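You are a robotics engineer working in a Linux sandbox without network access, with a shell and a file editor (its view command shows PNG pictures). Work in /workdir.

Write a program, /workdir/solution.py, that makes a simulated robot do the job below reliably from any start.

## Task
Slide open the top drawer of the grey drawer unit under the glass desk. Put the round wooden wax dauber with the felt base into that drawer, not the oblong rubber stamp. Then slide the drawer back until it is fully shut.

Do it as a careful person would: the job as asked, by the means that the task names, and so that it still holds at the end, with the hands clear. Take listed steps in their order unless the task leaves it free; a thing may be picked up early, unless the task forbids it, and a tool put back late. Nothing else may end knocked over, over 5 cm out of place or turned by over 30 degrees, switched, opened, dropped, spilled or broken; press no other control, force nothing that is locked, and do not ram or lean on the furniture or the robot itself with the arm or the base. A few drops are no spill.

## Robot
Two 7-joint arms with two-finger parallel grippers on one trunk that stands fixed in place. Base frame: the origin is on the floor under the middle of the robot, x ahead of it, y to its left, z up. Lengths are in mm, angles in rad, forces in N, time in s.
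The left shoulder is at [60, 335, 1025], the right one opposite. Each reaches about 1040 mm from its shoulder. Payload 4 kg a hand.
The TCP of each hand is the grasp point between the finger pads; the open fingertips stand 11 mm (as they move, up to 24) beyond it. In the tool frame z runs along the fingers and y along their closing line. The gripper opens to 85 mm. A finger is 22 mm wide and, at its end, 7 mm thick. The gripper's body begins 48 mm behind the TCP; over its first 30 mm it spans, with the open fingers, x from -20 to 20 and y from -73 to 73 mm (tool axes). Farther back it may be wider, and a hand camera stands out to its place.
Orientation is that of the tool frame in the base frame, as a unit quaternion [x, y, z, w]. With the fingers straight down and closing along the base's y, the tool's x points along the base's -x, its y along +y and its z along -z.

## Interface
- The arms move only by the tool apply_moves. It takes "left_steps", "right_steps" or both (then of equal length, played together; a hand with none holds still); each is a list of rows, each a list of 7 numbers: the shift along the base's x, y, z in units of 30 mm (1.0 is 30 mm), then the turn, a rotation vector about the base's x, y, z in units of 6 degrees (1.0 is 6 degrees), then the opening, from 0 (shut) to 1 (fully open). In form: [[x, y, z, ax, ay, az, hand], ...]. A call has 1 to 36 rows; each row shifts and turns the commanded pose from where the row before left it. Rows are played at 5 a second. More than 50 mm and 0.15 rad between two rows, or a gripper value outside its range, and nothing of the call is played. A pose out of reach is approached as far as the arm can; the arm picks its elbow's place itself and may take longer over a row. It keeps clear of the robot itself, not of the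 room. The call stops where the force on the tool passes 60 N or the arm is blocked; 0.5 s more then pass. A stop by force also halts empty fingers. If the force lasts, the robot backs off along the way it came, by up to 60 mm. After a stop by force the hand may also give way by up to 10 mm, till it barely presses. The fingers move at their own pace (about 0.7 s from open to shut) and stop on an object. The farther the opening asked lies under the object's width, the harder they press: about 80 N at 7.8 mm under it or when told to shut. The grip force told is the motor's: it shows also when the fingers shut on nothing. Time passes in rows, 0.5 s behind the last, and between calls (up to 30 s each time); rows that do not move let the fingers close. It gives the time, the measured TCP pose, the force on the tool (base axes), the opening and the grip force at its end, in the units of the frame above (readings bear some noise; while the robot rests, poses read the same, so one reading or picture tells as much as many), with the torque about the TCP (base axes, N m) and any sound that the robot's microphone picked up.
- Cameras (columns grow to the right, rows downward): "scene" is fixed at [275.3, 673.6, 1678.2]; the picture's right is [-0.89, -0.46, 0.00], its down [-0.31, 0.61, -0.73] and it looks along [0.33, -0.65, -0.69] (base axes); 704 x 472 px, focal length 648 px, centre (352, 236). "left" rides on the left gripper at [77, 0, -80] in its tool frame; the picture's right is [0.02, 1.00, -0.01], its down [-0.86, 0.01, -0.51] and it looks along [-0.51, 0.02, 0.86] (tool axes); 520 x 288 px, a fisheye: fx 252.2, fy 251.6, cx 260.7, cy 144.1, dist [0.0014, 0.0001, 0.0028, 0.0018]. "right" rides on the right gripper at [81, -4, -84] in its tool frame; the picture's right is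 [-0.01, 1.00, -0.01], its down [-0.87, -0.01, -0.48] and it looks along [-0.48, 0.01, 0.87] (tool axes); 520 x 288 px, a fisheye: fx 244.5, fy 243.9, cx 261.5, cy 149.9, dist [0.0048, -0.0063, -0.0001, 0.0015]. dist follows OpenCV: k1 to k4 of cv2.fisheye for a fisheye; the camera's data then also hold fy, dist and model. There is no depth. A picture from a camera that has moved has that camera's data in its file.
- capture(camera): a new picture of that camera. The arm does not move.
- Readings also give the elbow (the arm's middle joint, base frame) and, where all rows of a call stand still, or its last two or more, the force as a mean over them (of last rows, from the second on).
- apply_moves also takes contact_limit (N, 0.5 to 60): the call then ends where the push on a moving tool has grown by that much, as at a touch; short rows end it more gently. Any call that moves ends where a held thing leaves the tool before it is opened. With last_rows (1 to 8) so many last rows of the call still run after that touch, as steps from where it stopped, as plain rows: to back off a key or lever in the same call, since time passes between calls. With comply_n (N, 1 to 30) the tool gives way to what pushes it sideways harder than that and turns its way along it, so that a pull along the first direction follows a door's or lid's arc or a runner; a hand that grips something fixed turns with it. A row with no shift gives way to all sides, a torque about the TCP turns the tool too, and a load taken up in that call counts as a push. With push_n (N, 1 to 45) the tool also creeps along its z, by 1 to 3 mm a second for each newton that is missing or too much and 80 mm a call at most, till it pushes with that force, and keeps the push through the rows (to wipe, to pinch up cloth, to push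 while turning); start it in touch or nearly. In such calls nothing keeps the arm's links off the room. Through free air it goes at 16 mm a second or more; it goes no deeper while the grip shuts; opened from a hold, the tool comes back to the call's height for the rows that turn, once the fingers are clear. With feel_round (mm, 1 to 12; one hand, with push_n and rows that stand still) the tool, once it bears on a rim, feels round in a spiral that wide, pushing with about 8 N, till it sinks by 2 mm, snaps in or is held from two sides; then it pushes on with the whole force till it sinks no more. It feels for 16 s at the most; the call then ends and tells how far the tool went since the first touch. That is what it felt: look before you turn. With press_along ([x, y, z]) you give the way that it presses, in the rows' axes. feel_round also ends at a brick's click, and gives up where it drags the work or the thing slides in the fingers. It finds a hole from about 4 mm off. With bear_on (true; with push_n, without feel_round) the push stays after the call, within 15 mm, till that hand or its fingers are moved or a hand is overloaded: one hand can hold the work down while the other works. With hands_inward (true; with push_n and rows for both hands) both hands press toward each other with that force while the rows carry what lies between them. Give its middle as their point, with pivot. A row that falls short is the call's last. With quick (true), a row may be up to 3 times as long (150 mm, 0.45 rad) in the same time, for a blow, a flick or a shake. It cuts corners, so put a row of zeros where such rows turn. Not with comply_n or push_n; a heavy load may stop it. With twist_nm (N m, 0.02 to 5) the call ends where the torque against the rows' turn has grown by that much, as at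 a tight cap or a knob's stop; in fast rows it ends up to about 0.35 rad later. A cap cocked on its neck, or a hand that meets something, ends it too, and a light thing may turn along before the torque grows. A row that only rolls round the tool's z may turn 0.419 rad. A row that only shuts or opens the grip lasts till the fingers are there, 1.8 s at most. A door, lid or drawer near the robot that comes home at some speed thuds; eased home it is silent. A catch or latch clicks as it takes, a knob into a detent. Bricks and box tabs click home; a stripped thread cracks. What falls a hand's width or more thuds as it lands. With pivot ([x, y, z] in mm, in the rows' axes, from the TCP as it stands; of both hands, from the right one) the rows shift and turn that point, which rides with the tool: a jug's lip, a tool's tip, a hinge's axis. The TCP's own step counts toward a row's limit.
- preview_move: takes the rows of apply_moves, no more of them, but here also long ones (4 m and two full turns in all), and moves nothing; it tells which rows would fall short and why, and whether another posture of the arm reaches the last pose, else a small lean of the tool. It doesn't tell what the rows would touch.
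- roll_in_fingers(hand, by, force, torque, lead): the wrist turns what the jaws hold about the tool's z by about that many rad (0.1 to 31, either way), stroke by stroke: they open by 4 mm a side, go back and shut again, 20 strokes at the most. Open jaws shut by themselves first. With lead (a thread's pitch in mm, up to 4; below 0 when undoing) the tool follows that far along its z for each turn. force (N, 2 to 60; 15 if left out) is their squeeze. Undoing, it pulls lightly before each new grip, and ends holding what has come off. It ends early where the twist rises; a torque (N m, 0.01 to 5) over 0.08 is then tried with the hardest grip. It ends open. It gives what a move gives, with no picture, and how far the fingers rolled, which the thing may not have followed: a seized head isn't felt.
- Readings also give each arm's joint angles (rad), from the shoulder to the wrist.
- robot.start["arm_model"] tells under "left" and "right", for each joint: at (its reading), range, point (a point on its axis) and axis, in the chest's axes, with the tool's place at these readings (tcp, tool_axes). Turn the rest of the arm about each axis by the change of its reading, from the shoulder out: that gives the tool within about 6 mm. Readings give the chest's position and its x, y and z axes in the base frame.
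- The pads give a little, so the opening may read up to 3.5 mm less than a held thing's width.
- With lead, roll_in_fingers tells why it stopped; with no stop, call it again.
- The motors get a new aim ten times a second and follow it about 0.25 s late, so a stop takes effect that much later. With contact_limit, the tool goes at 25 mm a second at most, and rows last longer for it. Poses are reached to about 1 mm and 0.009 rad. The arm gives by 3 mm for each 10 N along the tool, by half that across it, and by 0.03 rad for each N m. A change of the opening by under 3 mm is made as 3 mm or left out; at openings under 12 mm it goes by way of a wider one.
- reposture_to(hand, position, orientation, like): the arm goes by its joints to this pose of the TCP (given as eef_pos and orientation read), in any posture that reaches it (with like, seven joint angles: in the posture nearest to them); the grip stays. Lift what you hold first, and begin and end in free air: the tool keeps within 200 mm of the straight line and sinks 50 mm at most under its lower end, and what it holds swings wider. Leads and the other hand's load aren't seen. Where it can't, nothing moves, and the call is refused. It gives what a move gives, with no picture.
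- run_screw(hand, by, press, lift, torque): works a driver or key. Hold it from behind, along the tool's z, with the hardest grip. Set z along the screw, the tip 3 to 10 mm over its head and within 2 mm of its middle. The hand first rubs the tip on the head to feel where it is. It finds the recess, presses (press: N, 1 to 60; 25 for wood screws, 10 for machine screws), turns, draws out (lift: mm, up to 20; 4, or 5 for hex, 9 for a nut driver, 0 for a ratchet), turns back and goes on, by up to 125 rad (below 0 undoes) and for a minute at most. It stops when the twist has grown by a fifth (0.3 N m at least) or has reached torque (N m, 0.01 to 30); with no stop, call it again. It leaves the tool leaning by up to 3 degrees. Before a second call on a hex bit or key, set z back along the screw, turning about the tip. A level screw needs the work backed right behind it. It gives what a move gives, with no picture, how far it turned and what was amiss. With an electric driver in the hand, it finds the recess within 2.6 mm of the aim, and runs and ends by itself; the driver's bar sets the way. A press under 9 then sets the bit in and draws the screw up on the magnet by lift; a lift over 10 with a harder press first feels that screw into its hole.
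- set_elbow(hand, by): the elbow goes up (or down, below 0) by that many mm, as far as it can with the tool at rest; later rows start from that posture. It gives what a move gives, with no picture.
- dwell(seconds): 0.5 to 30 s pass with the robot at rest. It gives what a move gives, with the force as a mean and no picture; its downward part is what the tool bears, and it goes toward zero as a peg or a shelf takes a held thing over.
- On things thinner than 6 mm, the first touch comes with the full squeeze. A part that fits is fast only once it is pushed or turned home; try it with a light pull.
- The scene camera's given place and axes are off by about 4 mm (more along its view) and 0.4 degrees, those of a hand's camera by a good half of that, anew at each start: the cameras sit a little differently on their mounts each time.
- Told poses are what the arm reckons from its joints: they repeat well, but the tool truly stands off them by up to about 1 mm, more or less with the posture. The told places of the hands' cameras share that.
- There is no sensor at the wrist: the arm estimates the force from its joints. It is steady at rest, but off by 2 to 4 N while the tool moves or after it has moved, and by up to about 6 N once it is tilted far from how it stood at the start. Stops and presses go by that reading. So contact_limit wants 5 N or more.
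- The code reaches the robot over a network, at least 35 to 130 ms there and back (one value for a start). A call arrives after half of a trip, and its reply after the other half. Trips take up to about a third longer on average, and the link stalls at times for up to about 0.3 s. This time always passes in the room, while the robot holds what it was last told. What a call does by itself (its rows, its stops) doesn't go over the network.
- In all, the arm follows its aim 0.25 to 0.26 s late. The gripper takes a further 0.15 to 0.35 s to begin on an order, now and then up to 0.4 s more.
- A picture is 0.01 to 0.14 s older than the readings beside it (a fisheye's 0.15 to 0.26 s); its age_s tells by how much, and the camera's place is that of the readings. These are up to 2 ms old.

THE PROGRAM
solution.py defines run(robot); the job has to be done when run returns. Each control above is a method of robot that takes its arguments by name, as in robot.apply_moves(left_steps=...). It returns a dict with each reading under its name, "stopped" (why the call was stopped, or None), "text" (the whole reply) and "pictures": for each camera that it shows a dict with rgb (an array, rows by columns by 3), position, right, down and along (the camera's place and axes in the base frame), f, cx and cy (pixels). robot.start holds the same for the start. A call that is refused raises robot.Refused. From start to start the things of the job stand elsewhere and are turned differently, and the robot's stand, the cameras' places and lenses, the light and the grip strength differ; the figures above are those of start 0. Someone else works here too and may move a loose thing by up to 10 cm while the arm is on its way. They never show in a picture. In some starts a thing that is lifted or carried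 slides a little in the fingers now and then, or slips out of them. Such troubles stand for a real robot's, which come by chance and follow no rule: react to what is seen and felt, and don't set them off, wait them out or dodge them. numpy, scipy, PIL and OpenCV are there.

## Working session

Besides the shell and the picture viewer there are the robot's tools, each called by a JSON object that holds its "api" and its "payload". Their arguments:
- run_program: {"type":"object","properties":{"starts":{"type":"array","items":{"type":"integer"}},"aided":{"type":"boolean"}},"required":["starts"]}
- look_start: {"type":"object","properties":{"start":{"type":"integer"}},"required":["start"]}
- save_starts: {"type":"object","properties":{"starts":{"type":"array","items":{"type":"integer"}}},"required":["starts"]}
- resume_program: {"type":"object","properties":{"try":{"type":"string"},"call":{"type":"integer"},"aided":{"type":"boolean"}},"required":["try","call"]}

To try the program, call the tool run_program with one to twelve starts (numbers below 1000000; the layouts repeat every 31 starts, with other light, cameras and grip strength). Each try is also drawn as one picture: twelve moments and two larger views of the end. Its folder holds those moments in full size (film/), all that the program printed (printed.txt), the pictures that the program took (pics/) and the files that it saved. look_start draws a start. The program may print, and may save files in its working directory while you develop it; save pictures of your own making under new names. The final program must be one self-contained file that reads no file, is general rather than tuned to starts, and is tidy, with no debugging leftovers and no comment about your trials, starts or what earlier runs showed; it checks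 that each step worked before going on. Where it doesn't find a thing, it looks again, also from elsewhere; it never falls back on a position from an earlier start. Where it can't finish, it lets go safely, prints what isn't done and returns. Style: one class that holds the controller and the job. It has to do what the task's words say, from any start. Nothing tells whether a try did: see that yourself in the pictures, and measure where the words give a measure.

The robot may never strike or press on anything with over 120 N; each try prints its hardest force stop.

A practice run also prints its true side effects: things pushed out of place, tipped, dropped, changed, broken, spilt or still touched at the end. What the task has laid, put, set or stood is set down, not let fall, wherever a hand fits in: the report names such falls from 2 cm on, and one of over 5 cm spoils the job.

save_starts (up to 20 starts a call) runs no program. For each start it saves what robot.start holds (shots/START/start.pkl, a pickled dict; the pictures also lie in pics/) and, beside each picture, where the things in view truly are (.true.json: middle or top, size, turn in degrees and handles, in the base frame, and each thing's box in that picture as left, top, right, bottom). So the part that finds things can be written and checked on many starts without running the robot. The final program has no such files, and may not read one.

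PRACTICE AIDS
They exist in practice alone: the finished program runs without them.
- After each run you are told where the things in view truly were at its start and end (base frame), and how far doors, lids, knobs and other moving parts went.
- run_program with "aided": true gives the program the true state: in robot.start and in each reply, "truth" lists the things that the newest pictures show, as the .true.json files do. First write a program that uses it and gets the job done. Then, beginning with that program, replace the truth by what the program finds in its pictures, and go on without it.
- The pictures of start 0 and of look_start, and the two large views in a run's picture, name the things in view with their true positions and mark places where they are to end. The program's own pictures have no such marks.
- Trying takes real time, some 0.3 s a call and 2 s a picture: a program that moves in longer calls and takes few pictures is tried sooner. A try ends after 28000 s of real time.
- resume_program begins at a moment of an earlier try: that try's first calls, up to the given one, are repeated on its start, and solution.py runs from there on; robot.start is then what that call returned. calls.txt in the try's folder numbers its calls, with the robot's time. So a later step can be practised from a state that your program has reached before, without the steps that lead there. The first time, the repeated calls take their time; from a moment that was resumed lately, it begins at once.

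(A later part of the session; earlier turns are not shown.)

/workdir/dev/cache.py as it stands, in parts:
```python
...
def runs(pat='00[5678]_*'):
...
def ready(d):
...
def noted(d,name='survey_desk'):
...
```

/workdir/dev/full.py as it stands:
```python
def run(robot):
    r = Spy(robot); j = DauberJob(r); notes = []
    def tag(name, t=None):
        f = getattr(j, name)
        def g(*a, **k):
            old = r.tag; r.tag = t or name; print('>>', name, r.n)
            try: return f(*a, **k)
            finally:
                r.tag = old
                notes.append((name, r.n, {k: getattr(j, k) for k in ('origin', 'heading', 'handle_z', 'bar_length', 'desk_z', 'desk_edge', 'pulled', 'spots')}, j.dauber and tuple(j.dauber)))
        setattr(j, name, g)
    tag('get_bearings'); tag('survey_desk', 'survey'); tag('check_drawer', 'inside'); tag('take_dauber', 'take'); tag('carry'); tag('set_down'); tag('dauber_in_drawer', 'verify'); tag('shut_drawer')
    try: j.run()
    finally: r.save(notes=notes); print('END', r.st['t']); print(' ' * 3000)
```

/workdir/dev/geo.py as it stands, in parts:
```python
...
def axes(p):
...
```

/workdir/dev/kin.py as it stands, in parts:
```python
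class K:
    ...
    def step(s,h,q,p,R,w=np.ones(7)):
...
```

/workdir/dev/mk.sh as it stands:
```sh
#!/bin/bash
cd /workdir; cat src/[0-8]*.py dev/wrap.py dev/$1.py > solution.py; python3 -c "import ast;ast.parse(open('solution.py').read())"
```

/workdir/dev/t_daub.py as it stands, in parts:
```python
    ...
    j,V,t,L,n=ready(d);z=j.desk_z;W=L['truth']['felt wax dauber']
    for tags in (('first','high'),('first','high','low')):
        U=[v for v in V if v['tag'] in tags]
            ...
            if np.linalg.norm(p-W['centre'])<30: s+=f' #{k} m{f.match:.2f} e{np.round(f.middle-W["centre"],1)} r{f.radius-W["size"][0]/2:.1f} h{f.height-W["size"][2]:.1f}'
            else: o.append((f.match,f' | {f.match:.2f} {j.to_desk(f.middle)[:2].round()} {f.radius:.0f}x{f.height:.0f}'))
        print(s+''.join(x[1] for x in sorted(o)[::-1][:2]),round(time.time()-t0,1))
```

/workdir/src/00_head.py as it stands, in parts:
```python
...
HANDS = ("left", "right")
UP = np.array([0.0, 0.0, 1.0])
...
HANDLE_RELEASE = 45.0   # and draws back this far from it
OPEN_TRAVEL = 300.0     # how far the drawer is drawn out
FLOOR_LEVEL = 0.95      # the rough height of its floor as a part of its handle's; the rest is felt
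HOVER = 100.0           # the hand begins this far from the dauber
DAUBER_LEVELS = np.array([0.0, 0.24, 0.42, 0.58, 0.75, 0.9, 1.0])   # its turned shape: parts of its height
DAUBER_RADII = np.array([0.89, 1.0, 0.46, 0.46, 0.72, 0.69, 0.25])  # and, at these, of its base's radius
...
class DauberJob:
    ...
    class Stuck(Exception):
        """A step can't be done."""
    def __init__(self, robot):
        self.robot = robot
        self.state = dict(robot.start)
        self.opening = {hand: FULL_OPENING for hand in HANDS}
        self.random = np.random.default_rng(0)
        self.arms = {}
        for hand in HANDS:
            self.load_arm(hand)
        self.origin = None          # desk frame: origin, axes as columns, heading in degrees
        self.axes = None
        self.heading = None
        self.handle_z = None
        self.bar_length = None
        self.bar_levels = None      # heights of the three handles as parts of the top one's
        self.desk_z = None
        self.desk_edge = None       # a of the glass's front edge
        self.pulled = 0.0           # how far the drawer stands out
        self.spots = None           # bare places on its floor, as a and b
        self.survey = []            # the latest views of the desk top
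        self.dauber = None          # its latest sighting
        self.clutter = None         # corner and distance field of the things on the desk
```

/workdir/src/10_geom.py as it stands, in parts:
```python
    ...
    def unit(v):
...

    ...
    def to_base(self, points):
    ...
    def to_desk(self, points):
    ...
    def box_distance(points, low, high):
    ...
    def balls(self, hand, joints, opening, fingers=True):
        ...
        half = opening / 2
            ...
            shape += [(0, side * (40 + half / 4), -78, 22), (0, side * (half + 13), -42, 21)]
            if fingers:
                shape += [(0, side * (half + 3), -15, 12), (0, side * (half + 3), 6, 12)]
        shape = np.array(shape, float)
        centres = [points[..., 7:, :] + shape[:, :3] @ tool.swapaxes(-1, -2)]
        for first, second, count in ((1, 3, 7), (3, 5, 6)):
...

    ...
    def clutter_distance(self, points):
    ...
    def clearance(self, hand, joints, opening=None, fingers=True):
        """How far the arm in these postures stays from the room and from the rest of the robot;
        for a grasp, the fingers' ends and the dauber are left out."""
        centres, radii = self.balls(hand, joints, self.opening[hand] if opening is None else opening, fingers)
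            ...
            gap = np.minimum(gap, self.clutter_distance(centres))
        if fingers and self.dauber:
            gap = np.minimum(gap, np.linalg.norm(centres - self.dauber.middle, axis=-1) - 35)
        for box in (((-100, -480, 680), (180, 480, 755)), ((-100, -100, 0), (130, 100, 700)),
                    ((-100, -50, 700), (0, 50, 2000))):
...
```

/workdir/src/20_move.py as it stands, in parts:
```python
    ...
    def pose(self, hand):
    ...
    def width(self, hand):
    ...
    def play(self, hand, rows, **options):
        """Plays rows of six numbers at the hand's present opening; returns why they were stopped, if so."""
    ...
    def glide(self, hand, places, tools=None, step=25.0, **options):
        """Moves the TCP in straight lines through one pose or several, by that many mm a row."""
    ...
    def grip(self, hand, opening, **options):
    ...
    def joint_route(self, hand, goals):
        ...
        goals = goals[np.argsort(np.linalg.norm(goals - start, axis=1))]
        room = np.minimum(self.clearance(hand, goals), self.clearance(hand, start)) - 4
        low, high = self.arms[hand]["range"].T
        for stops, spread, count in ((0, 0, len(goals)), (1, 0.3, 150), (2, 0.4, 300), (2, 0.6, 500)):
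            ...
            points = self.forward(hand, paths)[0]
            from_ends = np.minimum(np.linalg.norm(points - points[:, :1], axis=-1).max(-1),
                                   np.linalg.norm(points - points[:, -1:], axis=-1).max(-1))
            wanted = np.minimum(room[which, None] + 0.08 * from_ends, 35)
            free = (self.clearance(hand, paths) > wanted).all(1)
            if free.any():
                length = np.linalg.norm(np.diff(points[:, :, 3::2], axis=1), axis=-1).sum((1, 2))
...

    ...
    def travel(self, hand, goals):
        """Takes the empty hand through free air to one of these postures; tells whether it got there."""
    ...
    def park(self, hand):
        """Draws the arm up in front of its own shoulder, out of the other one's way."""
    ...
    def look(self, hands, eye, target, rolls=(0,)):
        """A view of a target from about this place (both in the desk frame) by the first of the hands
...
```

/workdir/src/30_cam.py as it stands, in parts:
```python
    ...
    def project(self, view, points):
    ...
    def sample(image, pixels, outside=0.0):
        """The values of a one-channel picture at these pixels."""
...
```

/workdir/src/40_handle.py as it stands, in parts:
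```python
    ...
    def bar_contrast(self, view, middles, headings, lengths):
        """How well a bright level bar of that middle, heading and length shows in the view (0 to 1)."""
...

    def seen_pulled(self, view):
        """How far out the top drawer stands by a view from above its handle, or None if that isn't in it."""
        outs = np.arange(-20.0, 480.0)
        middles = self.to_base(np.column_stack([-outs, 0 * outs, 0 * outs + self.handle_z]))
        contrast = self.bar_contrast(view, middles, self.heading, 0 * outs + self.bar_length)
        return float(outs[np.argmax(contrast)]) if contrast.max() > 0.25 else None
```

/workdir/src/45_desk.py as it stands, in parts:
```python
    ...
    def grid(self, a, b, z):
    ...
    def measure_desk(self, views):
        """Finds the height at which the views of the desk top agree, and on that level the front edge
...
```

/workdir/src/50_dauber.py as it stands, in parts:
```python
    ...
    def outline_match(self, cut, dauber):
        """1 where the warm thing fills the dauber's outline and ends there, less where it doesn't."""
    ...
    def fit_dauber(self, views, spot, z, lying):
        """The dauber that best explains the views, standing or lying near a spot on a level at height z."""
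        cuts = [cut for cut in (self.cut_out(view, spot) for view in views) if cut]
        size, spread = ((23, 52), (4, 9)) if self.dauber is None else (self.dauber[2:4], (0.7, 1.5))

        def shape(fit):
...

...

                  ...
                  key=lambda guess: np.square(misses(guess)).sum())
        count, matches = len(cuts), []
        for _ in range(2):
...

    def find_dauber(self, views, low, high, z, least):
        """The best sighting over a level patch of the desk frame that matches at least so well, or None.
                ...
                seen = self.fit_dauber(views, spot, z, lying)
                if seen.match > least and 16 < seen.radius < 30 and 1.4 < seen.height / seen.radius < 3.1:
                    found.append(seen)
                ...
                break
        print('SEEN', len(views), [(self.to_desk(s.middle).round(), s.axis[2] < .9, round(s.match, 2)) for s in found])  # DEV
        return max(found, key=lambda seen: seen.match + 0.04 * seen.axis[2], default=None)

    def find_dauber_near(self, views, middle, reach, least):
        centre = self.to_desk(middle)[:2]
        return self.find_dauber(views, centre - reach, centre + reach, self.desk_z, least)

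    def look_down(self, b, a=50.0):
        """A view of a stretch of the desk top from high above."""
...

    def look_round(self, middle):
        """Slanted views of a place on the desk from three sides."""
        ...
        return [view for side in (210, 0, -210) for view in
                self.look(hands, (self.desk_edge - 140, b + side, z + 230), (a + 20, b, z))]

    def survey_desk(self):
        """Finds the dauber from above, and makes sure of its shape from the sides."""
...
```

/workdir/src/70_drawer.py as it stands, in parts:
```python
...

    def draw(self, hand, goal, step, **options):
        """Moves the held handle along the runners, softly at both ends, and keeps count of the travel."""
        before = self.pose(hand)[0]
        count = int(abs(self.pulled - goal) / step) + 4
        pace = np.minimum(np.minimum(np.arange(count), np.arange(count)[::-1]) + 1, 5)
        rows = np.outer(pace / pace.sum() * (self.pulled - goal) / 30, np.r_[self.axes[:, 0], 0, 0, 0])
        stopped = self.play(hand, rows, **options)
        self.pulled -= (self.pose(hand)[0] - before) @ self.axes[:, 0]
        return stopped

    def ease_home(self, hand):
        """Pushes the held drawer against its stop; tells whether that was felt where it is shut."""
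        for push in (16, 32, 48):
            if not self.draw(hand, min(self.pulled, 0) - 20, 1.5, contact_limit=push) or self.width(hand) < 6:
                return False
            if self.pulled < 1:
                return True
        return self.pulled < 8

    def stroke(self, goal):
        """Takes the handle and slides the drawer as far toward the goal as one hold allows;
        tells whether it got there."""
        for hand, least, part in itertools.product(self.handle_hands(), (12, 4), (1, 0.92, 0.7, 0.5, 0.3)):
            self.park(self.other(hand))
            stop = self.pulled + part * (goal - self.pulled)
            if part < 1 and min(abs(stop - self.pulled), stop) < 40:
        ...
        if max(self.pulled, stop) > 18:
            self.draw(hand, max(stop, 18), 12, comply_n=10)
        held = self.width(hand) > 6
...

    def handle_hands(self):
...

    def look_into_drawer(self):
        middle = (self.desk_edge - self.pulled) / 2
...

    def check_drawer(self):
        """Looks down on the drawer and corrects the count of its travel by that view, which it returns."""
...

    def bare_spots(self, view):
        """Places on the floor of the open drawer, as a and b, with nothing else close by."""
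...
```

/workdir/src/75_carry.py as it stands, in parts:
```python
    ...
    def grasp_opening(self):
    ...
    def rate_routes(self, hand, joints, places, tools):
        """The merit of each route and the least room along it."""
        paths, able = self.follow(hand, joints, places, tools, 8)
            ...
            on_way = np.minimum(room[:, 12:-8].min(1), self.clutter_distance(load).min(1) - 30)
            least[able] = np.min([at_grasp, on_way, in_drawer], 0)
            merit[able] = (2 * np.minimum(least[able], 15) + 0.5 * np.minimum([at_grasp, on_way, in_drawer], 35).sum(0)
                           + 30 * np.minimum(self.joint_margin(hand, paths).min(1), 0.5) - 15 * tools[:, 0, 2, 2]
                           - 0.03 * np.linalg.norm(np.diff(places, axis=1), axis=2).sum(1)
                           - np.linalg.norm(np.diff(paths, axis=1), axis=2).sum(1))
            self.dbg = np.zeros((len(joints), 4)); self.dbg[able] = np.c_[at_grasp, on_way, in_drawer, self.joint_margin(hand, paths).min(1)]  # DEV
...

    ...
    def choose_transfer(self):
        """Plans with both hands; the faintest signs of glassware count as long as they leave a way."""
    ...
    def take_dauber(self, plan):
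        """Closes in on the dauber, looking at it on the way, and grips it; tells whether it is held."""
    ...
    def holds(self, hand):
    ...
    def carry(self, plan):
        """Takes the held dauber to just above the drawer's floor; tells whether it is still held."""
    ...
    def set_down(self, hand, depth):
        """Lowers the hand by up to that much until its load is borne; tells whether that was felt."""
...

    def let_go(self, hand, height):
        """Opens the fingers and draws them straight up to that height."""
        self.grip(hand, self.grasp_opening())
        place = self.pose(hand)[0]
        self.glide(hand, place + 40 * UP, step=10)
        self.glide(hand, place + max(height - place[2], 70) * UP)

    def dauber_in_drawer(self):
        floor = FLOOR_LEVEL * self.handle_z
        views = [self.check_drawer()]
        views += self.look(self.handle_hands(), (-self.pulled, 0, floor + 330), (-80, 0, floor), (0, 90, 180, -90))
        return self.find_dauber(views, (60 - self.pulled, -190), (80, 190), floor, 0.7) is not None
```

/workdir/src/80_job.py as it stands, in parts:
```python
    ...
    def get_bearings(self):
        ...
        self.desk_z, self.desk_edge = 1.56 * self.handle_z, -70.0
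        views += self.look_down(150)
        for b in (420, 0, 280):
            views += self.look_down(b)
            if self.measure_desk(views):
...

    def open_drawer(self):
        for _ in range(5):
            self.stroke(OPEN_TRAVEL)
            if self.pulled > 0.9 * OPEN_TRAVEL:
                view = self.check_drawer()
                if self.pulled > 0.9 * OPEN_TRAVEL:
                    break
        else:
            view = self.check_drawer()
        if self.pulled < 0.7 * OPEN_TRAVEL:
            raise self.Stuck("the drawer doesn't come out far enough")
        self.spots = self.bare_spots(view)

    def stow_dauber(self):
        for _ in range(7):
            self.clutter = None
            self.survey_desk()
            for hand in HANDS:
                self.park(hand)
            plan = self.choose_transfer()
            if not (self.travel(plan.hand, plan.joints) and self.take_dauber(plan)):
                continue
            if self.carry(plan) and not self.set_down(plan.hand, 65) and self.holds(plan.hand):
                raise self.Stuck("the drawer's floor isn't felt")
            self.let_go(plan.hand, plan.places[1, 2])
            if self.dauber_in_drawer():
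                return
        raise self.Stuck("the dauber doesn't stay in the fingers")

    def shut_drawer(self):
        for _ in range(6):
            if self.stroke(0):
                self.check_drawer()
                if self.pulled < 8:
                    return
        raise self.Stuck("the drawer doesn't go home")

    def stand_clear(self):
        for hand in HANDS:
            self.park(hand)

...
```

View /workdir/dev/o.png

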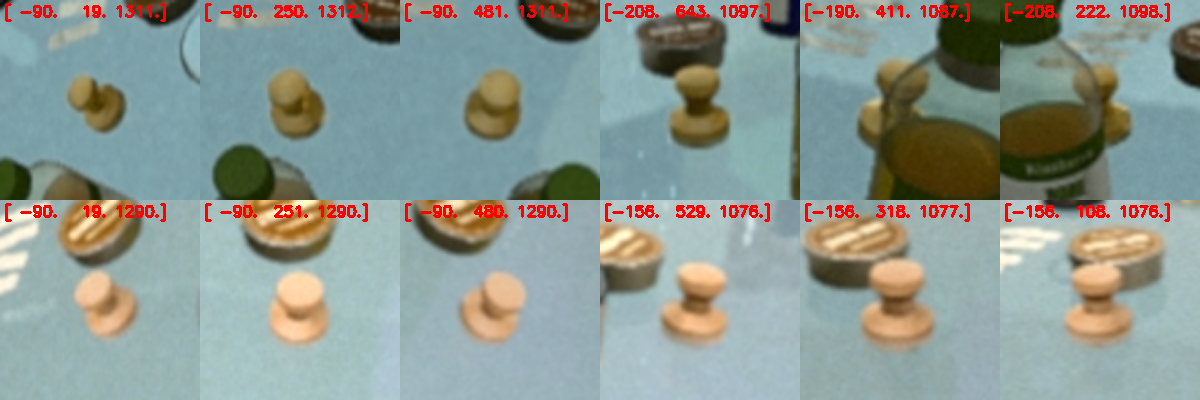

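```bash
cd /workdir; python3 - <<'E'
s=open('src/40_handle.py').read()
i=s.index('    def seen_pulled')
s=s[:i]+'''    def seen_pulled(self, view):
        """How far out the top drawer stands by a view from above, or None if that doesn't show:
        its handle lies just before the pale top of its front."""
        outs = np.arange(-20.0, 460.0)
        middles = self.grid(-outs, [0], [self.handle_z])[:, 0, 0]
        bar = self.bar_contrast(view, middles, self.heading, 0 * outs + self.bar_length)
        pixels = self.project(view, self.grid(42 - outs, np.arange(-180, 181, 15), [1.15 * self.handle_z])[:, :, 0])
        seen = ndimage.minimum_filter1d(self.sample(view["open"], pixels), 15, axis=0)
        fall = -ndimage.gaussian_filter1d(self.sample(view["light"], pixels), 2, axis=0, order=1)
        front = ndimage.maximum_filter1d((seen * np.tanh(np.maximum(fall, 0) / 0.03)).mean(1), 27)
        score = (bar + 0.05) * (front ** 2 + 0.1)
        self.dbg = np.round([score.max(), bar[score.argmax()], front[score.argmax()], score[np.abs(outs - outs[score.argmax()]) > 15].max()], 2)  # DEV
        return float(outs[np.argmax(score)]) if score.max() > 0.05 else None

'''
open('src/40_handle.py','w').write(s)

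s=open('src/50_dauber.py').read()
i=s.index('        count, matches = len(cuts), []');k=s.index('    def find_dauber(')
s=s[:i]+'''        needed = max(len(cuts) // 2, min(len(views), 2))
        if len(cuts) < needed:
            return shape(fit)
        for slack in (0.25, 0.1, 0.1):
            fit = optimize.least_squares(misses, fit, x_scale=[1, 1, 1, 1, 1, 0.05], ftol=1e-3, max_nfev=12).x
            matches = [self.outline_match(cut, shape(fit)) for cut in cuts]
            least = min(max(matches) - slack, sorted(matches)[-needed])
            cuts = [cut for cut, match in zip(cuts, matches) if match >= least]
        self.dbg = np.round(matches, 2)  # DEV
        return shape(fit)._replace(match=float(np.mean(sorted(matches)[-needed:])))

'''+s[k:]
s=s.replace('''        """The dauber that best explains the views, standing or lying near a spot on a level at height z."""''','''        """The dauber that best explains the views, standing or lying near a spot on a level at height z.
        Up to half of the views may have something else in the way."""''')
i=s.index('    def survey_desk')
s=s[:i]+'''    def survey_desk(self, stations):
        """Looks for the dauber from above these stations, and makes sure of its shape from the sides;
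        tells whether it was found."""
        views = [view for station in stations for view in self.look_down(*station)]
        rough = views and self.find_dauber(views, (self.desk_edge - 10, -400), (520, 950), self.desk_z, 0.8)
        if not rough:
            return False
        views += self.look_round(rough.middle)
        self.measure_desk(views)
        seen = self.find_dauber_near(views, rough.middle, 140, 0.88)
        if seen:
            self.dauber, self.survey = seen, views
        return bool(seen)

'''
s=s.replace("(self.desk_edge - 140, b + side, z + 230)","(self.desk_edge - 140, b + side, z + 240 + 0.3 * a)")
s=s.replace("[(self.to_desk(s.middle).round(), s.axis[2] < .9, round(s.match, 2)) for s in found]","[(self.to_desk(s.middle).round().tolist(), 'LYING' * int(s.axis[2] < .9), round(s.match, 2)) for s in found]")
open('src/50_dauber.py','w').write(s)

s=open('src/20_move.py').read()
s=s.replace('''        room = np.minimum(self.clearance(hand, goals), self.clearance(hand, start)) - 4
''','''        room_here, room_there = self.clearance(hand, start) - 4, self.clearance(hand, goals) - 4
''').replace('''            from_ends = np.minimum(np.linalg.norm(points - points[:, :1], axis=-1).max(-1),
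                                   np.linalg.norm(points - points[:, -1:], axis=-1).max(-1))
            wanted = np.minimum(room[which, None] + 0.08 * from_ends, 35)
            free = (self.clearance(hand, paths) > wanted).all(1)
''','''            gone, to_go = (np.linalg.norm(points - points[:, [end]], axis=-1).max(-1) for end in (0, -1))
            wanted = np.minimum(room_here + 0.08 * gone, room_there[which, None] + 0.08 * to_go)
            free = (self.clearance(hand, paths) > np.minimum(wanted, 35)).all(1)
''')
open('src/20_move.py','w').write(s)

s=open('src/10_geom.py').read()
s=s.replace('''        if fingers and self.dauber:
            gap = np.minimum(gap, np.linalg.norm(centres - self.dauber.middle, axis=-1) - 35)
''','''        if fingers:
            low, high = (self.desk_edge, -420, self.desk_z), (900, 2000, self.desk_z + 60)
            gap = np.minimum(gap, self.box_distance(local, low, high))
''').replace("for a grasp, the fingers' ends and the dauber are left out.","for a grasp, the fingers' ends and the layer in which the dauber stands are left out.")
open('src/10_geom.py','w').write(s)

s=open('src/70_drawer.py').read()
i=s.index('    def draw(');k=s.index('    def stroke(')
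s=s[:i]+'''    def draw(self, hand, goal, step, **options):
        """Moves the held handle along the runners, softly at both ends, and keeps count of the travel."""
        before, way = self.pose(hand)[0], self.axes[:, 0] if self.runners is None else self.runners
        count = int(abs(self.pulled - goal) / step) + 4
        pace = np.minimum(np.minimum(np.arange(count), np.arange(count)[::-1]) + 1, 5)
        rows = np.outer(pace / pace.sum() * (self.pulled - goal) / 30, np.r_[way, 0, 0, 0])
        stopped = self.play(hand, rows, **options)
        moved = (self.pose(hand)[0] - before) * [1, 1, 0]
        self.pulled -= moved @ way
        if moved @ way < -150 and self.width(hand) > 6:
            self.runners = self.unit(-moved)
        return stopped

    def ease_home(self, hand):
        """Pushes the held drawer against its stop; tells whether that was felt where it is shut."""
        for push in (16, 24, 36, 48):
            before = self.pulled
            self.draw(hand, min(self.pulled, 0) - 20, 1.5, contact_limit=push)
            if self.width(hand) < 6:
                return False
            if before - self.pulled < 1.5 and self.pulled < (2 if push < 48 else 10):
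                return True
        return False

'''+s[k:]
s=s.replace("12, comply_n=10)","12, comply_n=7)").replace("            self.check_drawer()\n","            self.find_drawer()\n")
i=s.index('    def look_into_drawer');k=s.index('    def bare_spots')
s=s[:i]+'''    def look_into_drawer(self, b=0.0):
        middle = (self.desk_edge - self.pulled) / 2
        eye, target = (min(middle - 70, -200), b, self.handle_z + 400), (middle - 20, 0, self.handle_z)
        return self.look(self.handle_hands(), eye, target) or self.look(self.handle_hands(), eye, target, (90, 180, -90))

    def find_drawer(self):
        """Looks down on the drawer until a view agrees with the count of its travel, or two views with
        each other, which then corrects the count; returns that view."""
        earlier = []
        for b in (0, 70, -70, 0):
            for view in self.look_into_drawer(b):
                seen = self.seen_pulled(view)
                print('PULLED', seen, round(self.pulled, 1), self.dbg)  # DEV
                if seen is None:
                    continue
                if any(abs(seen - other) < 10 for other in earlier):
                    self.pulled = max(seen, 0)
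                if abs(max(seen, 0) - self.pulled) < 15:
                    return view
                earlier.append(seen)
        raise self.Stuck("the top drawer's handle isn't to be seen")

'''+s[k:]
open('src/70_drawer.py','w').write(s)
s=open('src/00_head.py').read()
s=s.replace('''        self.spots = None ''','''        self.runners = None         # the way that it slides in, once that has been felt
        self.spots = None ''').replace("OPEN_TRAVEL = 300.0     # how far the drawer is drawn out","OPEN_REACH = 270.0      # how far its handle is drawn out beyond the desk's edge")
s=s.replace('''DAUBER_LEVELS =''','''FRONT_STATIONS = ((50, 20), (50, 250), (50, 480))                   # a and b of the views down on the desk
OTHER_STATIONS = ((230, 380), (230, 130), (100, -150), (100, 700))
DAUBER_LEVELS =''')
open('src/00_head.py','w').write(s)
s=open('src/50_dauber.py').read()
s=s.replace("def look_down(self, b, a=50.0):","def look_down(self, a, b):")
s=s.replace('''    def find_dauber_near(self, views, middle, reach, least):
        centre = self.to_desk(middle)[:2]
        return self.find_dauber(views, centre - reach, centre + reach, self.desk_z, least)''','''    def find_dauber_near(self, views, middle, reach, least, z=None):
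        centre = self.to_desk(middle)[:2]
        return self.find_dauber(views, centre - reach, centre + reach, z or self.desk_z, least)''')
open('src/50_dauber.py','w').write(s)

s=open('src/75_carry.py').read()
i=s.index('    def dauber_in_drawer')
s=s[:i]+'''    def fell_into_drawer(self):
        """Looks into the drawer's corners from above and from the front; tells whether the dauber is there."""
        floor, views = FLOOR_LEVEL * self.handle_z, self.look_into_drawer()
        for b in (90, -90):
            views += self.look(self.handle_hands(), (40 - self.pulled, b, floor + 300), (-90, 0, floor))
        return bool(views and self.find_dauber(views, (60 - self.pulled, -190), (120, 190), floor, 0.7))

'''
s=s.replace('''            least[able] = np.min''','''            under = self.to_desk(load) * [1, 1, 0] + (self.desk_z + 80) * UP
            brink = np.clip(1 - (under[..., 0] - self.desk_edge) / 120, 0, 1) * (np.abs(under[..., 1]) > 110)
            exposed = brink + (self.clutter_distance(self.to_base(under)) < 20)
            length = (np.linalg.norm(np.diff(load, axis=1), axis=2) * (1 + 1.5 * exposed[:, 1:])).sum(1)
            least[able] = np.min''').replace('''                           - 0.03 * np.linalg.norm(np.diff(places, axis=1), axis=2).sum(1)
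                           - np.linalg''','''                           - 0.035 * length - np.linalg''')
s=s.replace('''        """The merit of each route and the least room along it."""''','''        """The merit of each route and the least room along it. Stretches on which the dauber hangs over
        other things, or near an edge with no drawer under it, count as longer."""''')
open('src/75_carry.py','w').write(s)

s=open('src/80_job.py').read()
s=s.replace("self.look_down(150)","self.look_down(50, 150)").replace("self.look_down(b)","self.look_down(50, b)")
i=s.index('    def open_drawer')
s=s[:i]+'''    def open_drawer(self):
        goal = OPEN_REACH - self.desk_edge
        for _ in range(5):
            if self.pulled < 0.9 * goal:
                self.stroke(goal)
        view = self.find_drawer()
        if self.pulled < 0.7 * goal:
            raise self.Stuck("the drawer doesn't come out far enough")
        self.spots = self.bare_spots(view)

    def transfer_dauber(self):
        """One go at taking the surveyed dauber into the drawer: "stowed", "missed" or "lost"."""
        self.stand_clear()
        plan = self.choose_transfer()
        hand = plan.hand
        if not (self.travel(hand, plan.joints) and self.take_dauber(plan)):
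            return "missed"
        taken = self.pose(hand)[0]
        borne = self.carry(plan) and self.set_down(hand, 65)
        if self.holds(hand) and not borne:
            raise self.Stuck("the drawer's floor isn't felt")
        place = self.pose(hand)[0]
        self.let_go(hand)
        views = self.look_into_drawer() if borne else []
        floor = self.desk_z + place[2] - taken[2]
        return "stowed" if views and self.find_dauber_near(views, place, 60, 0.6, floor) else "lost"

    def stow_dauber(self):
        outcome = "missed"
        for _ in range(8):
            if not self.survey_desk(FRONT_STATIONS):
                if outcome == "lost" and self.fell_into_drawer():
                    return
                if not (self.survey_desk(OTHER_STATIONS) or self.survey_desk(FRONT_STATIONS + OTHER_STATIONS[:2])):
                    raise self.Stuck("the dauber isn't to be seen")
            outcome = self.transfer_dauber()
            print('OUTCOME', outcome)  # DEV
            if outcome == "stowed":
                return
        raise self.Stuck("the dauber can't be kept in the fingers")

    def shut_drawer(self):
        for _ in range(6):
            if self.stroke(0):
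                self.find_drawer()
                if self.pulled < 10:
                    return
        raise self.Stuck("the drawer doesn't go home")

    def stand_clear(self):
        for hand in HANDS:
            self.park(hand)

    def attempt(self, step, otherwise_left):
        try:
            step()
        except (self.Stuck, self.robot.Refused) as trouble:
            print(f"Not done: {otherwise_left} ({trouble}).")
            return False
        return True

    def run(self):
        everything = "opening the drawer, putting the dauber into it and shutting it"
        if not self.attempt(self.get_bearings, everything):
            return
        if self.attempt(self.open_drawer, "opening the drawer and putting the dauber into it"):
            self.attempt(self.stow_dauber, "putting the dauber into the drawer")
        if self.pulled > 2:
            self.attempt(self.shut_drawer, "shutting the drawer")
        self.attempt(self.stand_clear, "drawing the arms back")
'''
open('src/80_job.py','w').write(s)
s=open('src/75_carry.py').read()
s=s.replace('''    def let_go(self, hand, height):
        """Opens the fingers and draws them straight up to that height."""
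        self.grip(hand, self.grasp_opening())
        place = self.pose(hand)[0]
        self.glide(hand, place + 40 * UP, step=10)
        self.glide(hand, place + max(height - place[2], 70) * UP)
''','''    def let_go(self, hand):
        """Opens the fingers and draws them straight up, out of the drawer if they are in it."""
        self.grip(hand, self.grasp_opening())
        place = self.pose(hand)[0]
        self.glide(hand, place + 30 * UP, step=10)
        if place[2] < self.desk_z - 30:
            self.glide(hand, place + (self.desk_z - place[2]) * UP)
''')
open('src/75_carry.py','w').write(s)
s=open('dev/full.py').read()
s=s.replace("tag('check_drawer', 'inside')","tag('find_drawer', 'inside')").replace("tag('dauber_in_drawer', 'verify')","tag('fell_into_drawer', 'fell'); tag('transfer_dauber', 'verify')")
open('dev/full.py','w').write(s)
E
cd dev; cat > t_pull.py <<'E'
from cache import *
for d in runs('00[789]*'):
    if '009_' in d: j,V,t,L,n=noted(d)
    else: j,V,t,L,n=ready(d);j.bar_length=175
    print(n,[(j.seen_pulled(v),j.dbg.tolist()) for v in V if v['tag']=='inside'])
E
python3 t_pull.py; sed -i "s/for tags in (('first','high'),('first','high','low'))/for tags in (('first','high','low','survey'),)/; s/else: o.append/elif 16<f.radius<30 and 1.4<f.height\/f.radius<3.1: o.append/" t_daub.py; python3 t_daub.py '00[789]*'
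```

```text
1 [(325.0, [0.23000000417232513, 0.3100000023841858, 0.7300000190734863, 0.12999999523162842])]
10 []
12 [(20.0, [0.23000000417232513, 0.17000000178813934, 0.9700000286102295, 0.18000000715255737])]
22 [(322.0, [0.25, 0.3199999928474426, 0.7599999904632568, 0.09000000357627869])]
26 []
4 [(325.0, [0.33000001311302185, 0.5699999928474426, 0.6600000262260437, 0.15000000596046448])]
0 [(325.0, [0.25999999046325684, 0.3499999940395355, 0.7400000095367432, 0.18000000715255737])]
12 [(24.0, [0.4099999964237213, 0.36000001430511475, 0.949999988079071, 0.38999998569488525])]
19 [(319.0, [0.33000001311302185, 0.46000000834465027, 0.7400000095367432, 0.09000000357627869])]
21 [(316.0, [0.3700000047683716, 0.5, 0.7599999904632568, 0.2199999988079071])]
23 [(292.0, [0.14000000059604645, 0.5, 0.38999998569488525, 0.12999999523162842])]
24 []
26 []
29 [(319.0, [0.14000000059604645, 0.14000000059604645, 0.7900000214576721, 0.09000000357627869])]
30 [(17.0, [0.25999999046325684, 0.20999999344348907, 0.9599999785423279, 0.1899999976158142])]
6 [(5.0, [0.11999999731779099, 0.10999999940395355, 0.7900000214576721, 0.10000000149011612])]
8 [(322.0, [0.2800000011920929, 0.3700000047683716, 0.75, 0.2199999988079071])]
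9 []
0 [(19.0, [0.20000000298023224, 0.15000000596046448, 0.9399999976158142, 0.11999999731779099]), (23.0, [0.20000000298023224, 0.15000000596046448, 0.9300000071525574, 0.12999999523162842]), (293.0, [0.20999999344348907, 0.2199999988079071, 0.8199999928474426, 0.14000000059604645]), (293.0, [0.3199999928474426, 0.25999999046325684, 0.9800000190734863, 0.25]), (-7.0, [0.6800000071525574, 0.7699999809265137, 0.8600000143051147, 0.05999999865889549])]
24 [(294.0, [0.33000001311302185, 0.8600000143051147, 0.5199999809265137, 0.05000000074505806]), (291.0, [0.8700000047683716, 0.75, 0.9900000095367432, 0.10000000149011612]), (-2.0, [0.6399999856948853, 0.8399999737739563, 0.7799999713897705, 0.15000000596046448])]
4 [(298.0, [0.25, 0.6399999856948853, 0.5199999809265137, 0.07999999821186066])]
9 [(300.0, [0.12999999523162842, 0.3400000035762787, 0.47999998927116394, 0.07000000029802322])]
/007_start1 7 #0 m0.97 e[-1.1 -0.4 -1.4] r1.1 h-2.1 | 0.85 [386. -73.] 23x62 | 0.82 [386. -73.] 22x61 6.3
007_start10 6 #4 m0.98 e[ 0.4 -1.2 -0.5] r1.4 h-0.4 | 0.82 [353. -70.] 21x62 | 0.80 [159. 331.] 29x78 5.1
007_start12 6 #1 m0.98 e[-1.4 -1.7  3.2] r1.3 h-0.6 4.5
007_start22 7 #0 m0.98 e[-1.9 -1.5  1.8] r0.7 h0.2 | 0.81 [404. -79.] 22x63 | 0.55 [ 448. -202.] 24x60 5.6
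/007_start4 7 #1 m0.98 e[-1.1  4.4  2.1] r-0.5 h0.1 | 0.79 [407. -73.] 25x70 5.5
/008_start0 6 #1 m0.98 e[-0.3 -1.9 -1.2] r0.3 h-2.0 4.8
008_start12 6 #1 m0.97 e[-1.4 -1.6  2.8] r1.2 h-0.6 5.0
008_start19 7 #0 m0.99 e[-1.7  3.1 -1.3] r-0.1 h-1.5 | 0.75 [453. -67.] 24x65 | 0.00 [ -24. -328.] 23x52 4.5
008_start21 7 #0 m0.99 e[ 1.8 -0.9  5. ] r0.3 h0.1 | 0.81 [402. -75.] 23x69 5.9
008_start23 6 #0 m0.99 e[-1.4 -2.8  0.2] r0.8 h0.1 | 0.88 [ 33. 291.] 30x90 | 0.81 [370. -69.] 22x59 4.8
008_start24 6 #0 m0.96 e[-0.5 -1.9 -1.4] r0.6 h-2.3 | 0.76 [399. -76.] 19x57 4.7
008_start26 6 #0 m0.98 e[-0.8 -1.  -0.5] r0.3 h-0.5 | 0.82 [407. -63.] 22x61 4.8
008_start29 7 #0 m0.98 e[-2.5 -1.2  1.3] r-0.3 h-0.5 6.3
008_start30 7 #0 m0.98 e[-0.   1.6  1.5] r1.1 h-0.1 | 0.82 [385. -71.] 21x63 7.1
/008_start6 6 #1 m0.98 e[-1.3  0.1  1.2] r0.6 h-1.9 | 0.78 [417. -68.] 23x66 5.2
/008_start8 6 #1 m0.95 e[ 0.6 -0.6 -1.1] r0.8 h-0.4 | 0.67 [422. -78.] 23x61 5.3
/008_start9 6 #0 m0.97 e[-1.1  1.  -5.4] r0.5 h-2.2 | 0.80 [459. -86.] 29x47 4.4
/009_start0 6 | 0.97 [ 98. 358.] 22x56 4.4
009_start24 6 | 0.96 [ 6. 40.] 21x48 | 0.65 [396. -74.] 21x60 4.6
/009_start4 13 #1 m0.95 e[-3.1  2.9  2.9] r-0.4 h-2.0 | 0.80 [404. -71.] 24x71 15.1
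/009_start9 13 #0 m0.94 e[-0.1  0.8 -3.1] r0.4 h-2.8 | 0.76 [459. -83.] 25x70 15.6
```

```bash
cd /workdir; python3 - <<'E'
s=open('src/40_handle.py').read()
s=s.replace('''        score = (bar + 0.05) * (front ** 2 + 0.1)
''','''        a, _, z = self.to_desk(view["position"])
        at_edge = z + (1.15 * self.handle_z - z) * (self.desk_edge - a) / np.maximum(42 - outs - a, 1)
        front[(at_edge > self.desk_z - 130) & (42 - outs > self.desk_edge)] = 0.35   # behind the desk's rail
        score = (bar + 0.05) * (front ** 2 + 0.1) * np.where(np.abs(outs - self.pulled) < 15, 1.5, 1)
''').replace('max()], 2)  # DEV','max()], 2).astype(float).round(2)  # DEV')
open('src/40_handle.py','w').write(s)
s=open('src/50_dauber.py').read()
s=s.replace("16 < seen.radius < 30 and 1.4 < seen.height / seen.radius < 3.1:","16 < seen.radius < 30 and 32 < seen.height < min(75, 3.1 * seen.radius):")
open('src/50_dauber.py','w').write(s)
E
cd dev; python3 t_pull.py; bash mk.sh full
```

```text
1 [(325.0, [0.23, 0.31, 0.73, 0.13])]
10 []
12 [(99.0, [0.07, 0.46, 0.21, 0.07])]
22 [(322.0, [0.25, 0.32, 0.76, 0.09])]
26 []
4 [(325.0, [0.33, 0.57, 0.66, 0.15])]
0 [(325.0, [0.26, 0.35, 0.74, 0.15])]
12 [(307.0, [0.14, 0.16, 0.73, 0.12])]
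19 [(319.0, [0.33, 0.46, 0.74, 0.09])]
21 [(316.0, [0.37, 0.5, 0.76, 0.14])]
23 [(292.0, [0.14, 0.5, 0.39, 0.08])]
24 []
26 []
29 [(319.0, [0.14, 0.14, 0.79, 0.09])]
30 [(316.0, [0.16, 0.31, 0.6, 0.07])]
6 [(320.0, [0.1, 0.17, 0.58, 0.07])]
8 [(322.0, [0.28, 0.37, 0.75, 0.09])]
9 []
0 [(301.0, [0.19, 0.21, 0.62, 0.06]), (302.0, [0.19, 0.26, 0.55, 0.06]), (293.0, [0.31, 0.22, 0.82, 0.13]), (293.0, [0.48, 0.26, 0.98, 0.38]), (-7.0, [0.18, 0.77, 0.35, 0.09])]
24 [(294.0, [0.5, 0.86, 0.52, 0.05]), (291.0, [1.3, 0.75, 0.99, 0.16]), (-2.0, [0.2, 0.84, 0.35, 0.15])]
4 [(298.0, [0.38, 0.64, 0.52, 0.07])]
9 [(300.0, [0.13, 0.34, 0.48, 0.1])]
```

{"api": "run_program", "payload": {"starts": [4,9,22,21,1,10,26,20], "aided": true}}

```text
start 4: the program ran to its end; ended at 268 s after 93 calls; force stops 0; side effects: none; picture: runs/010_start4/film.png
truly, at the start (base frame, mm): top drawer unit drawer middle [1027.0, -77.0, 527.0], slid to 0.0 (shut 0.0, open 446.0); felt wax dauber middle [933.0, 348.0, 862.0], turned -1.0 degrees; bore oil refill bottle cap middle [815.0, 310.0, 983.0], turned -41.0 degrees
truly, at the end (base frame, mm): top drawer unit drawer middle [1027.0, -77.0, 527.0], slid to 0.1 (shut 0.0, open 446.0); felt wax dauber middle [960.0, -118.0, 540.0], turned -38.0 degrees
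truly, parts that move: top drawer unit drawer slides from 0 (shut) to 446 (open) mm: 0 at the start, 0 to 337.9 on the way, 0.1 at the end; middle drawer unit drawer slides from 0 (shut) to 446 (open) mm: 0 at the start, 0 to 0 on the way, 0 at the end

start 9: the program ran to its end; ended at 266 s after 90 calls; force stops 0; side effects: none; picture: runs/010_start9/film.png
truly, at the start (base frame, mm): top drawer unit drawer middle [1031.0, -30.0, 515.0], slid to -0.0 (shut 0.0, open 512.0); felt wax dauber middle [971.0, 285.0, 854.0], turned -93.0 degrees
truly, at the end (base frame, mm): top drawer unit drawer middle [1031.0, -30.0, 515.0], slid to 0.1 (shut 0.0, open 512.0); felt wax dauber middle [964.0, 7.0, 529.0], turned -124.0 degrees
truly, parts that move: top drawer unit drawer slides from 0 (shut) to 512 (open) mm: -0 at the start, -0 to 284 on the way, 0.1 at the end; middle drawer unit drawer slides from 0 (shut) to 512 (open) mm: 0 at the start, 0 to 0 on the way, 0 at the end

start 22: the program ran to its end; ended at 265 s after 97 calls; force stops 0; side effects: none; picture: runs/010_start22/film.png
truly, at the start (base frame, mm): top drawer unit drawer middle [1034.0, -82.0, 433.0], slid to -0.0 (shut 0.0, open 459.0); felt wax dauber middle [944.0, 222.0, 685.0], turned 10.0 degrees; bore oil refill bottle cap middle [817.0, 191.0, 779.0], turned -95.0 degrees; bore oil refill bottle middle [817.0, 191.0, 723.0], turned -95.0 degrees
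truly, at the end (base frame, mm): top drawer unit drawer middle [1034.0, -82.0, 433.0], slid to 0.2 (shut 0.0, open 459.0); felt wax dauber middle [990.0, -137.0, 444.0], turned -6.0 degrees
truly, parts that move: top drawer unit drawer slides from 0 (shut) to 459 (open) mm: -0 at the start, -0 to 293.6 on the way, 0.2 at the end; middle drawer unit drawer slides from 0 (shut) to 459 (open) mm: 0 at the start, 0 to 0 on the way, 0 at the end; bottom drawer unit drawer slides from 0 (shut) to 459 (open) mm: 0 at the start, 0 to 0 on the way, 0 at the end

start 21: the program ran to its end; ended at 266 s after 90 calls; force stops 0; side effects: none; picture: runs/010_start21/film.png
truly, at the start (base frame, mm): top drawer unit drawer middle [1025.0, -56.0, 543.0], slid to 0.0 (shut 0.0, open 433.0); felt wax dauber middle [850.0, 353.0, 864.0], turned -20.0 degrees; kitchen roll middle [812.0, 123.0, 961.0], turned 144.0 degrees
truly, at the end (base frame, mm): top drawer unit drawer middle [1025.0, -56.0, 543.0], slid to 0.0 (shut 0.0, open 433.0); felt wax dauber middle [991.0, -42.0, 561.0], turned -28.0 degrees
truly, parts that move: top drawer unit drawer slides from 0 (shut) to 433 (open) mm: 0 at the start, 0 to 339.7 on the way, 0 at the end; middle drawer unit drawer slides from 0 (shut) to 433 (open) mm: 0 at the start, 0 to 0 on the way, 0 at the end

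start 1: the program ran to its end; ended at 266 s after 96 calls; force stops 0; side effects: none; picture: runs/010_start1/film.png
truly, at the start (base frame, mm): top drawer unit drawer middle [982.0, -274.0, 482.0], slid to 0.0 (shut 0.0, open 438.0); felt wax dauber middle [987.0, 105.0, 759.0], turned -97.0 degrees
truly, at the end (base frame, mm): top drawer unit drawer middle [982.0, -274.0, 482.0], slid to 0.0 (shut 0.0, open 438.0); felt wax dauber middle [942.0, -280.0, 495.0], turned -146.0 degrees
truly, parts that move: top drawer unit drawer slides from 0 (shut) to 438 (open) mm: 0 at the start, 0 to 292.9 on the way, 0 at the end; middle drawer unit drawer slides from 0 (shut) to 438 (open) mm: 0 at the start, 0 to 0 on the way, 0 at the end; bottom drawer unit drawer slides from 0 (shut) to 438 (open) mm: 0 at the start, 0 to 0 on the way, 0 at the end

start 10: the program ran to its end; ended at 284 s after 99 calls; force stops 0; side effects: none; picture: runs/010_start10/film.png
truly, at the start (base frame, mm): top drawer unit drawer middle [684.0, 743.0, 424.0], slid to 0.0 (shut 0.0, open 394.0); felt wax dauber middle [300.0, 754.0, 690.0], turned 149.0 degrees; kitchen roll middle [506.0, 715.0, 770.0], turned -61.0 degrees; bore oil refill bottle cap middle [390.0, 908.0, 786.0], turned 154.0 degrees
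truly, at the end (base frame, mm): top drawer unit drawer middle [684.0, 743.0, 424.0], slid to -0.0 (shut 0.0, open 394.0)
truly, parts that move: top drawer unit drawer slides from 0 (shut) to 394 (open) mm: 0 at the start, 0 to 325.9 on the way, -0 at the end; middle drawer unit drawer slides from 0 (shut) to 394 (open) mm: 0 at the start, 0 to 0 on the way, 0 at the end; bottom drawer unit drawer slides from 0 (shut) to 394 (open) mm: 0 at the start, 0 to 0 on the way, 0 at the end

start 26: the program ran to its end; ended at 249 s after 87 calls; force stops 0; side effects: none; picture: runs/010_start26/film.png
truly, at the start (base frame, mm): top drawer unit drawer middle [704.0, 777.0, 408.0], slid to 0.0 (shut 0.0, open 434.0); felt wax dauber middle [283.0, 1003.0, 680.0], turned 62.0 degrees; kitchen roll middle [391.0, 853.0, 761.0], turned -69.0 degrees
truly, at the end (base frame, mm): top drawer unit drawer middle [704.0, 777.0, 408.0], slid to 0.0 (shut 0.0, open 434.0)
truly, parts that move: top drawer unit drawer slides from 0 (shut) to 434 (open) mm: 0 at the start, 0 to 305.7 on the way, 0 at the end; middle drawer unit drawer slides from 0 (shut) to 434 (open) mm: 0 at the start, 0 to 0 on the way, 0 at the end; bottom drawer unit drawer slides from 0 (shut) to 434 (open) mm: 0 at the start, 0 to 0 on the way, 0 at the end; kit case lid turns from 0 (shut) to 200 (open) degrees: 189.6 at the start, 189.6 to 189.6 on the way, 189.6 at the end

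start 20: the program ran to its end; ended at 283 s after 102 calls; force stops 0; side effects: none; picture: runs/010_start20/film.png
truly, at the start (base frame, mm): top drawer unit drawer middle [969.0, -208.0, 568.0], slid to 0.0 (shut 0.0, open 501.0); felt wax dauber middle [916.0, 80.0, 885.0], turned 83.0 degrees
truly, at the end (base frame, mm): top drawer unit drawer middle [969.0, -208.0, 568.0], slid to 0.0 (shut 0.0, open 501.0); felt wax dauber middle [920.0, -201.0, 585.0], turned 82.0 degrees
truly, parts that move: top drawer unit drawer slides from 0 (shut) to 501 (open) mm: 0 at the start, 0 to 304.4 on the way, 0 at the end; middle drawer unit drawer slides from 0 (shut) to 501 (open) mm: 0 at the start, 0 to 0 on the way, 0 at the end
```

```bash
cd /workdir && ls && ls src dev && wc -l src/* && cat dev/mk.sh dev/show.sh
```

```text
dev
pics
runs
shots
solution.py
src
start0
dev:
base.py
cache.py
e1.py
e2.py
e3.py
full.py
geo.py
hand.py
kin.py
m0.png
m12.png
m18.png
m30.png
m6.png
mh.png
mk.sh
mkcache.py
mont.py
o.png
o2.png
off.py
show.sh
t.py
t_busy.py
t_clut.py
t_daub.py
t_desk.py
t_h2.py
t_handle.py
t_plan.py
t_prof.py
t_pull.py
t_ring.py
t_stamp.py
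tr.py
v1.py
v2.py
v3.py
wrap.py

src:
00_head.py
10_geom.py
20_move.py
30_cam.py
40_handle.py
45_desk.py
47_clutter.py
50_dauber.py
70_drawer.py
75_carry.py
80_job.py
   64 src/00_head.py
  190 src/10_geom.py
  132 src/20_move.py
   68 src/30_cam.py
  146 src/40_handle.py
   35 src/45_desk.py
   62 src/47_clutter.py
  121 src/50_dauber.py
  130 src/70_drawer.py
  162 src/75_carry.py
  104 src/80_job.py
 1214 total
#!/bin/bash
cd /workdir; cat src/[0-8]*.py dev/wrap.py dev/$1.py > solution.py; python3 -c "import ast;ast.parse(open('solution.py').read())"
#!/bin/bash
for d in "$@"; do echo "=== $d"; grep -v -E '^ *$' /workdir/runs/$d/printed.txt | grep -v -E '^   # .*\] +$' | cut -c1-${W:-230}; done
```

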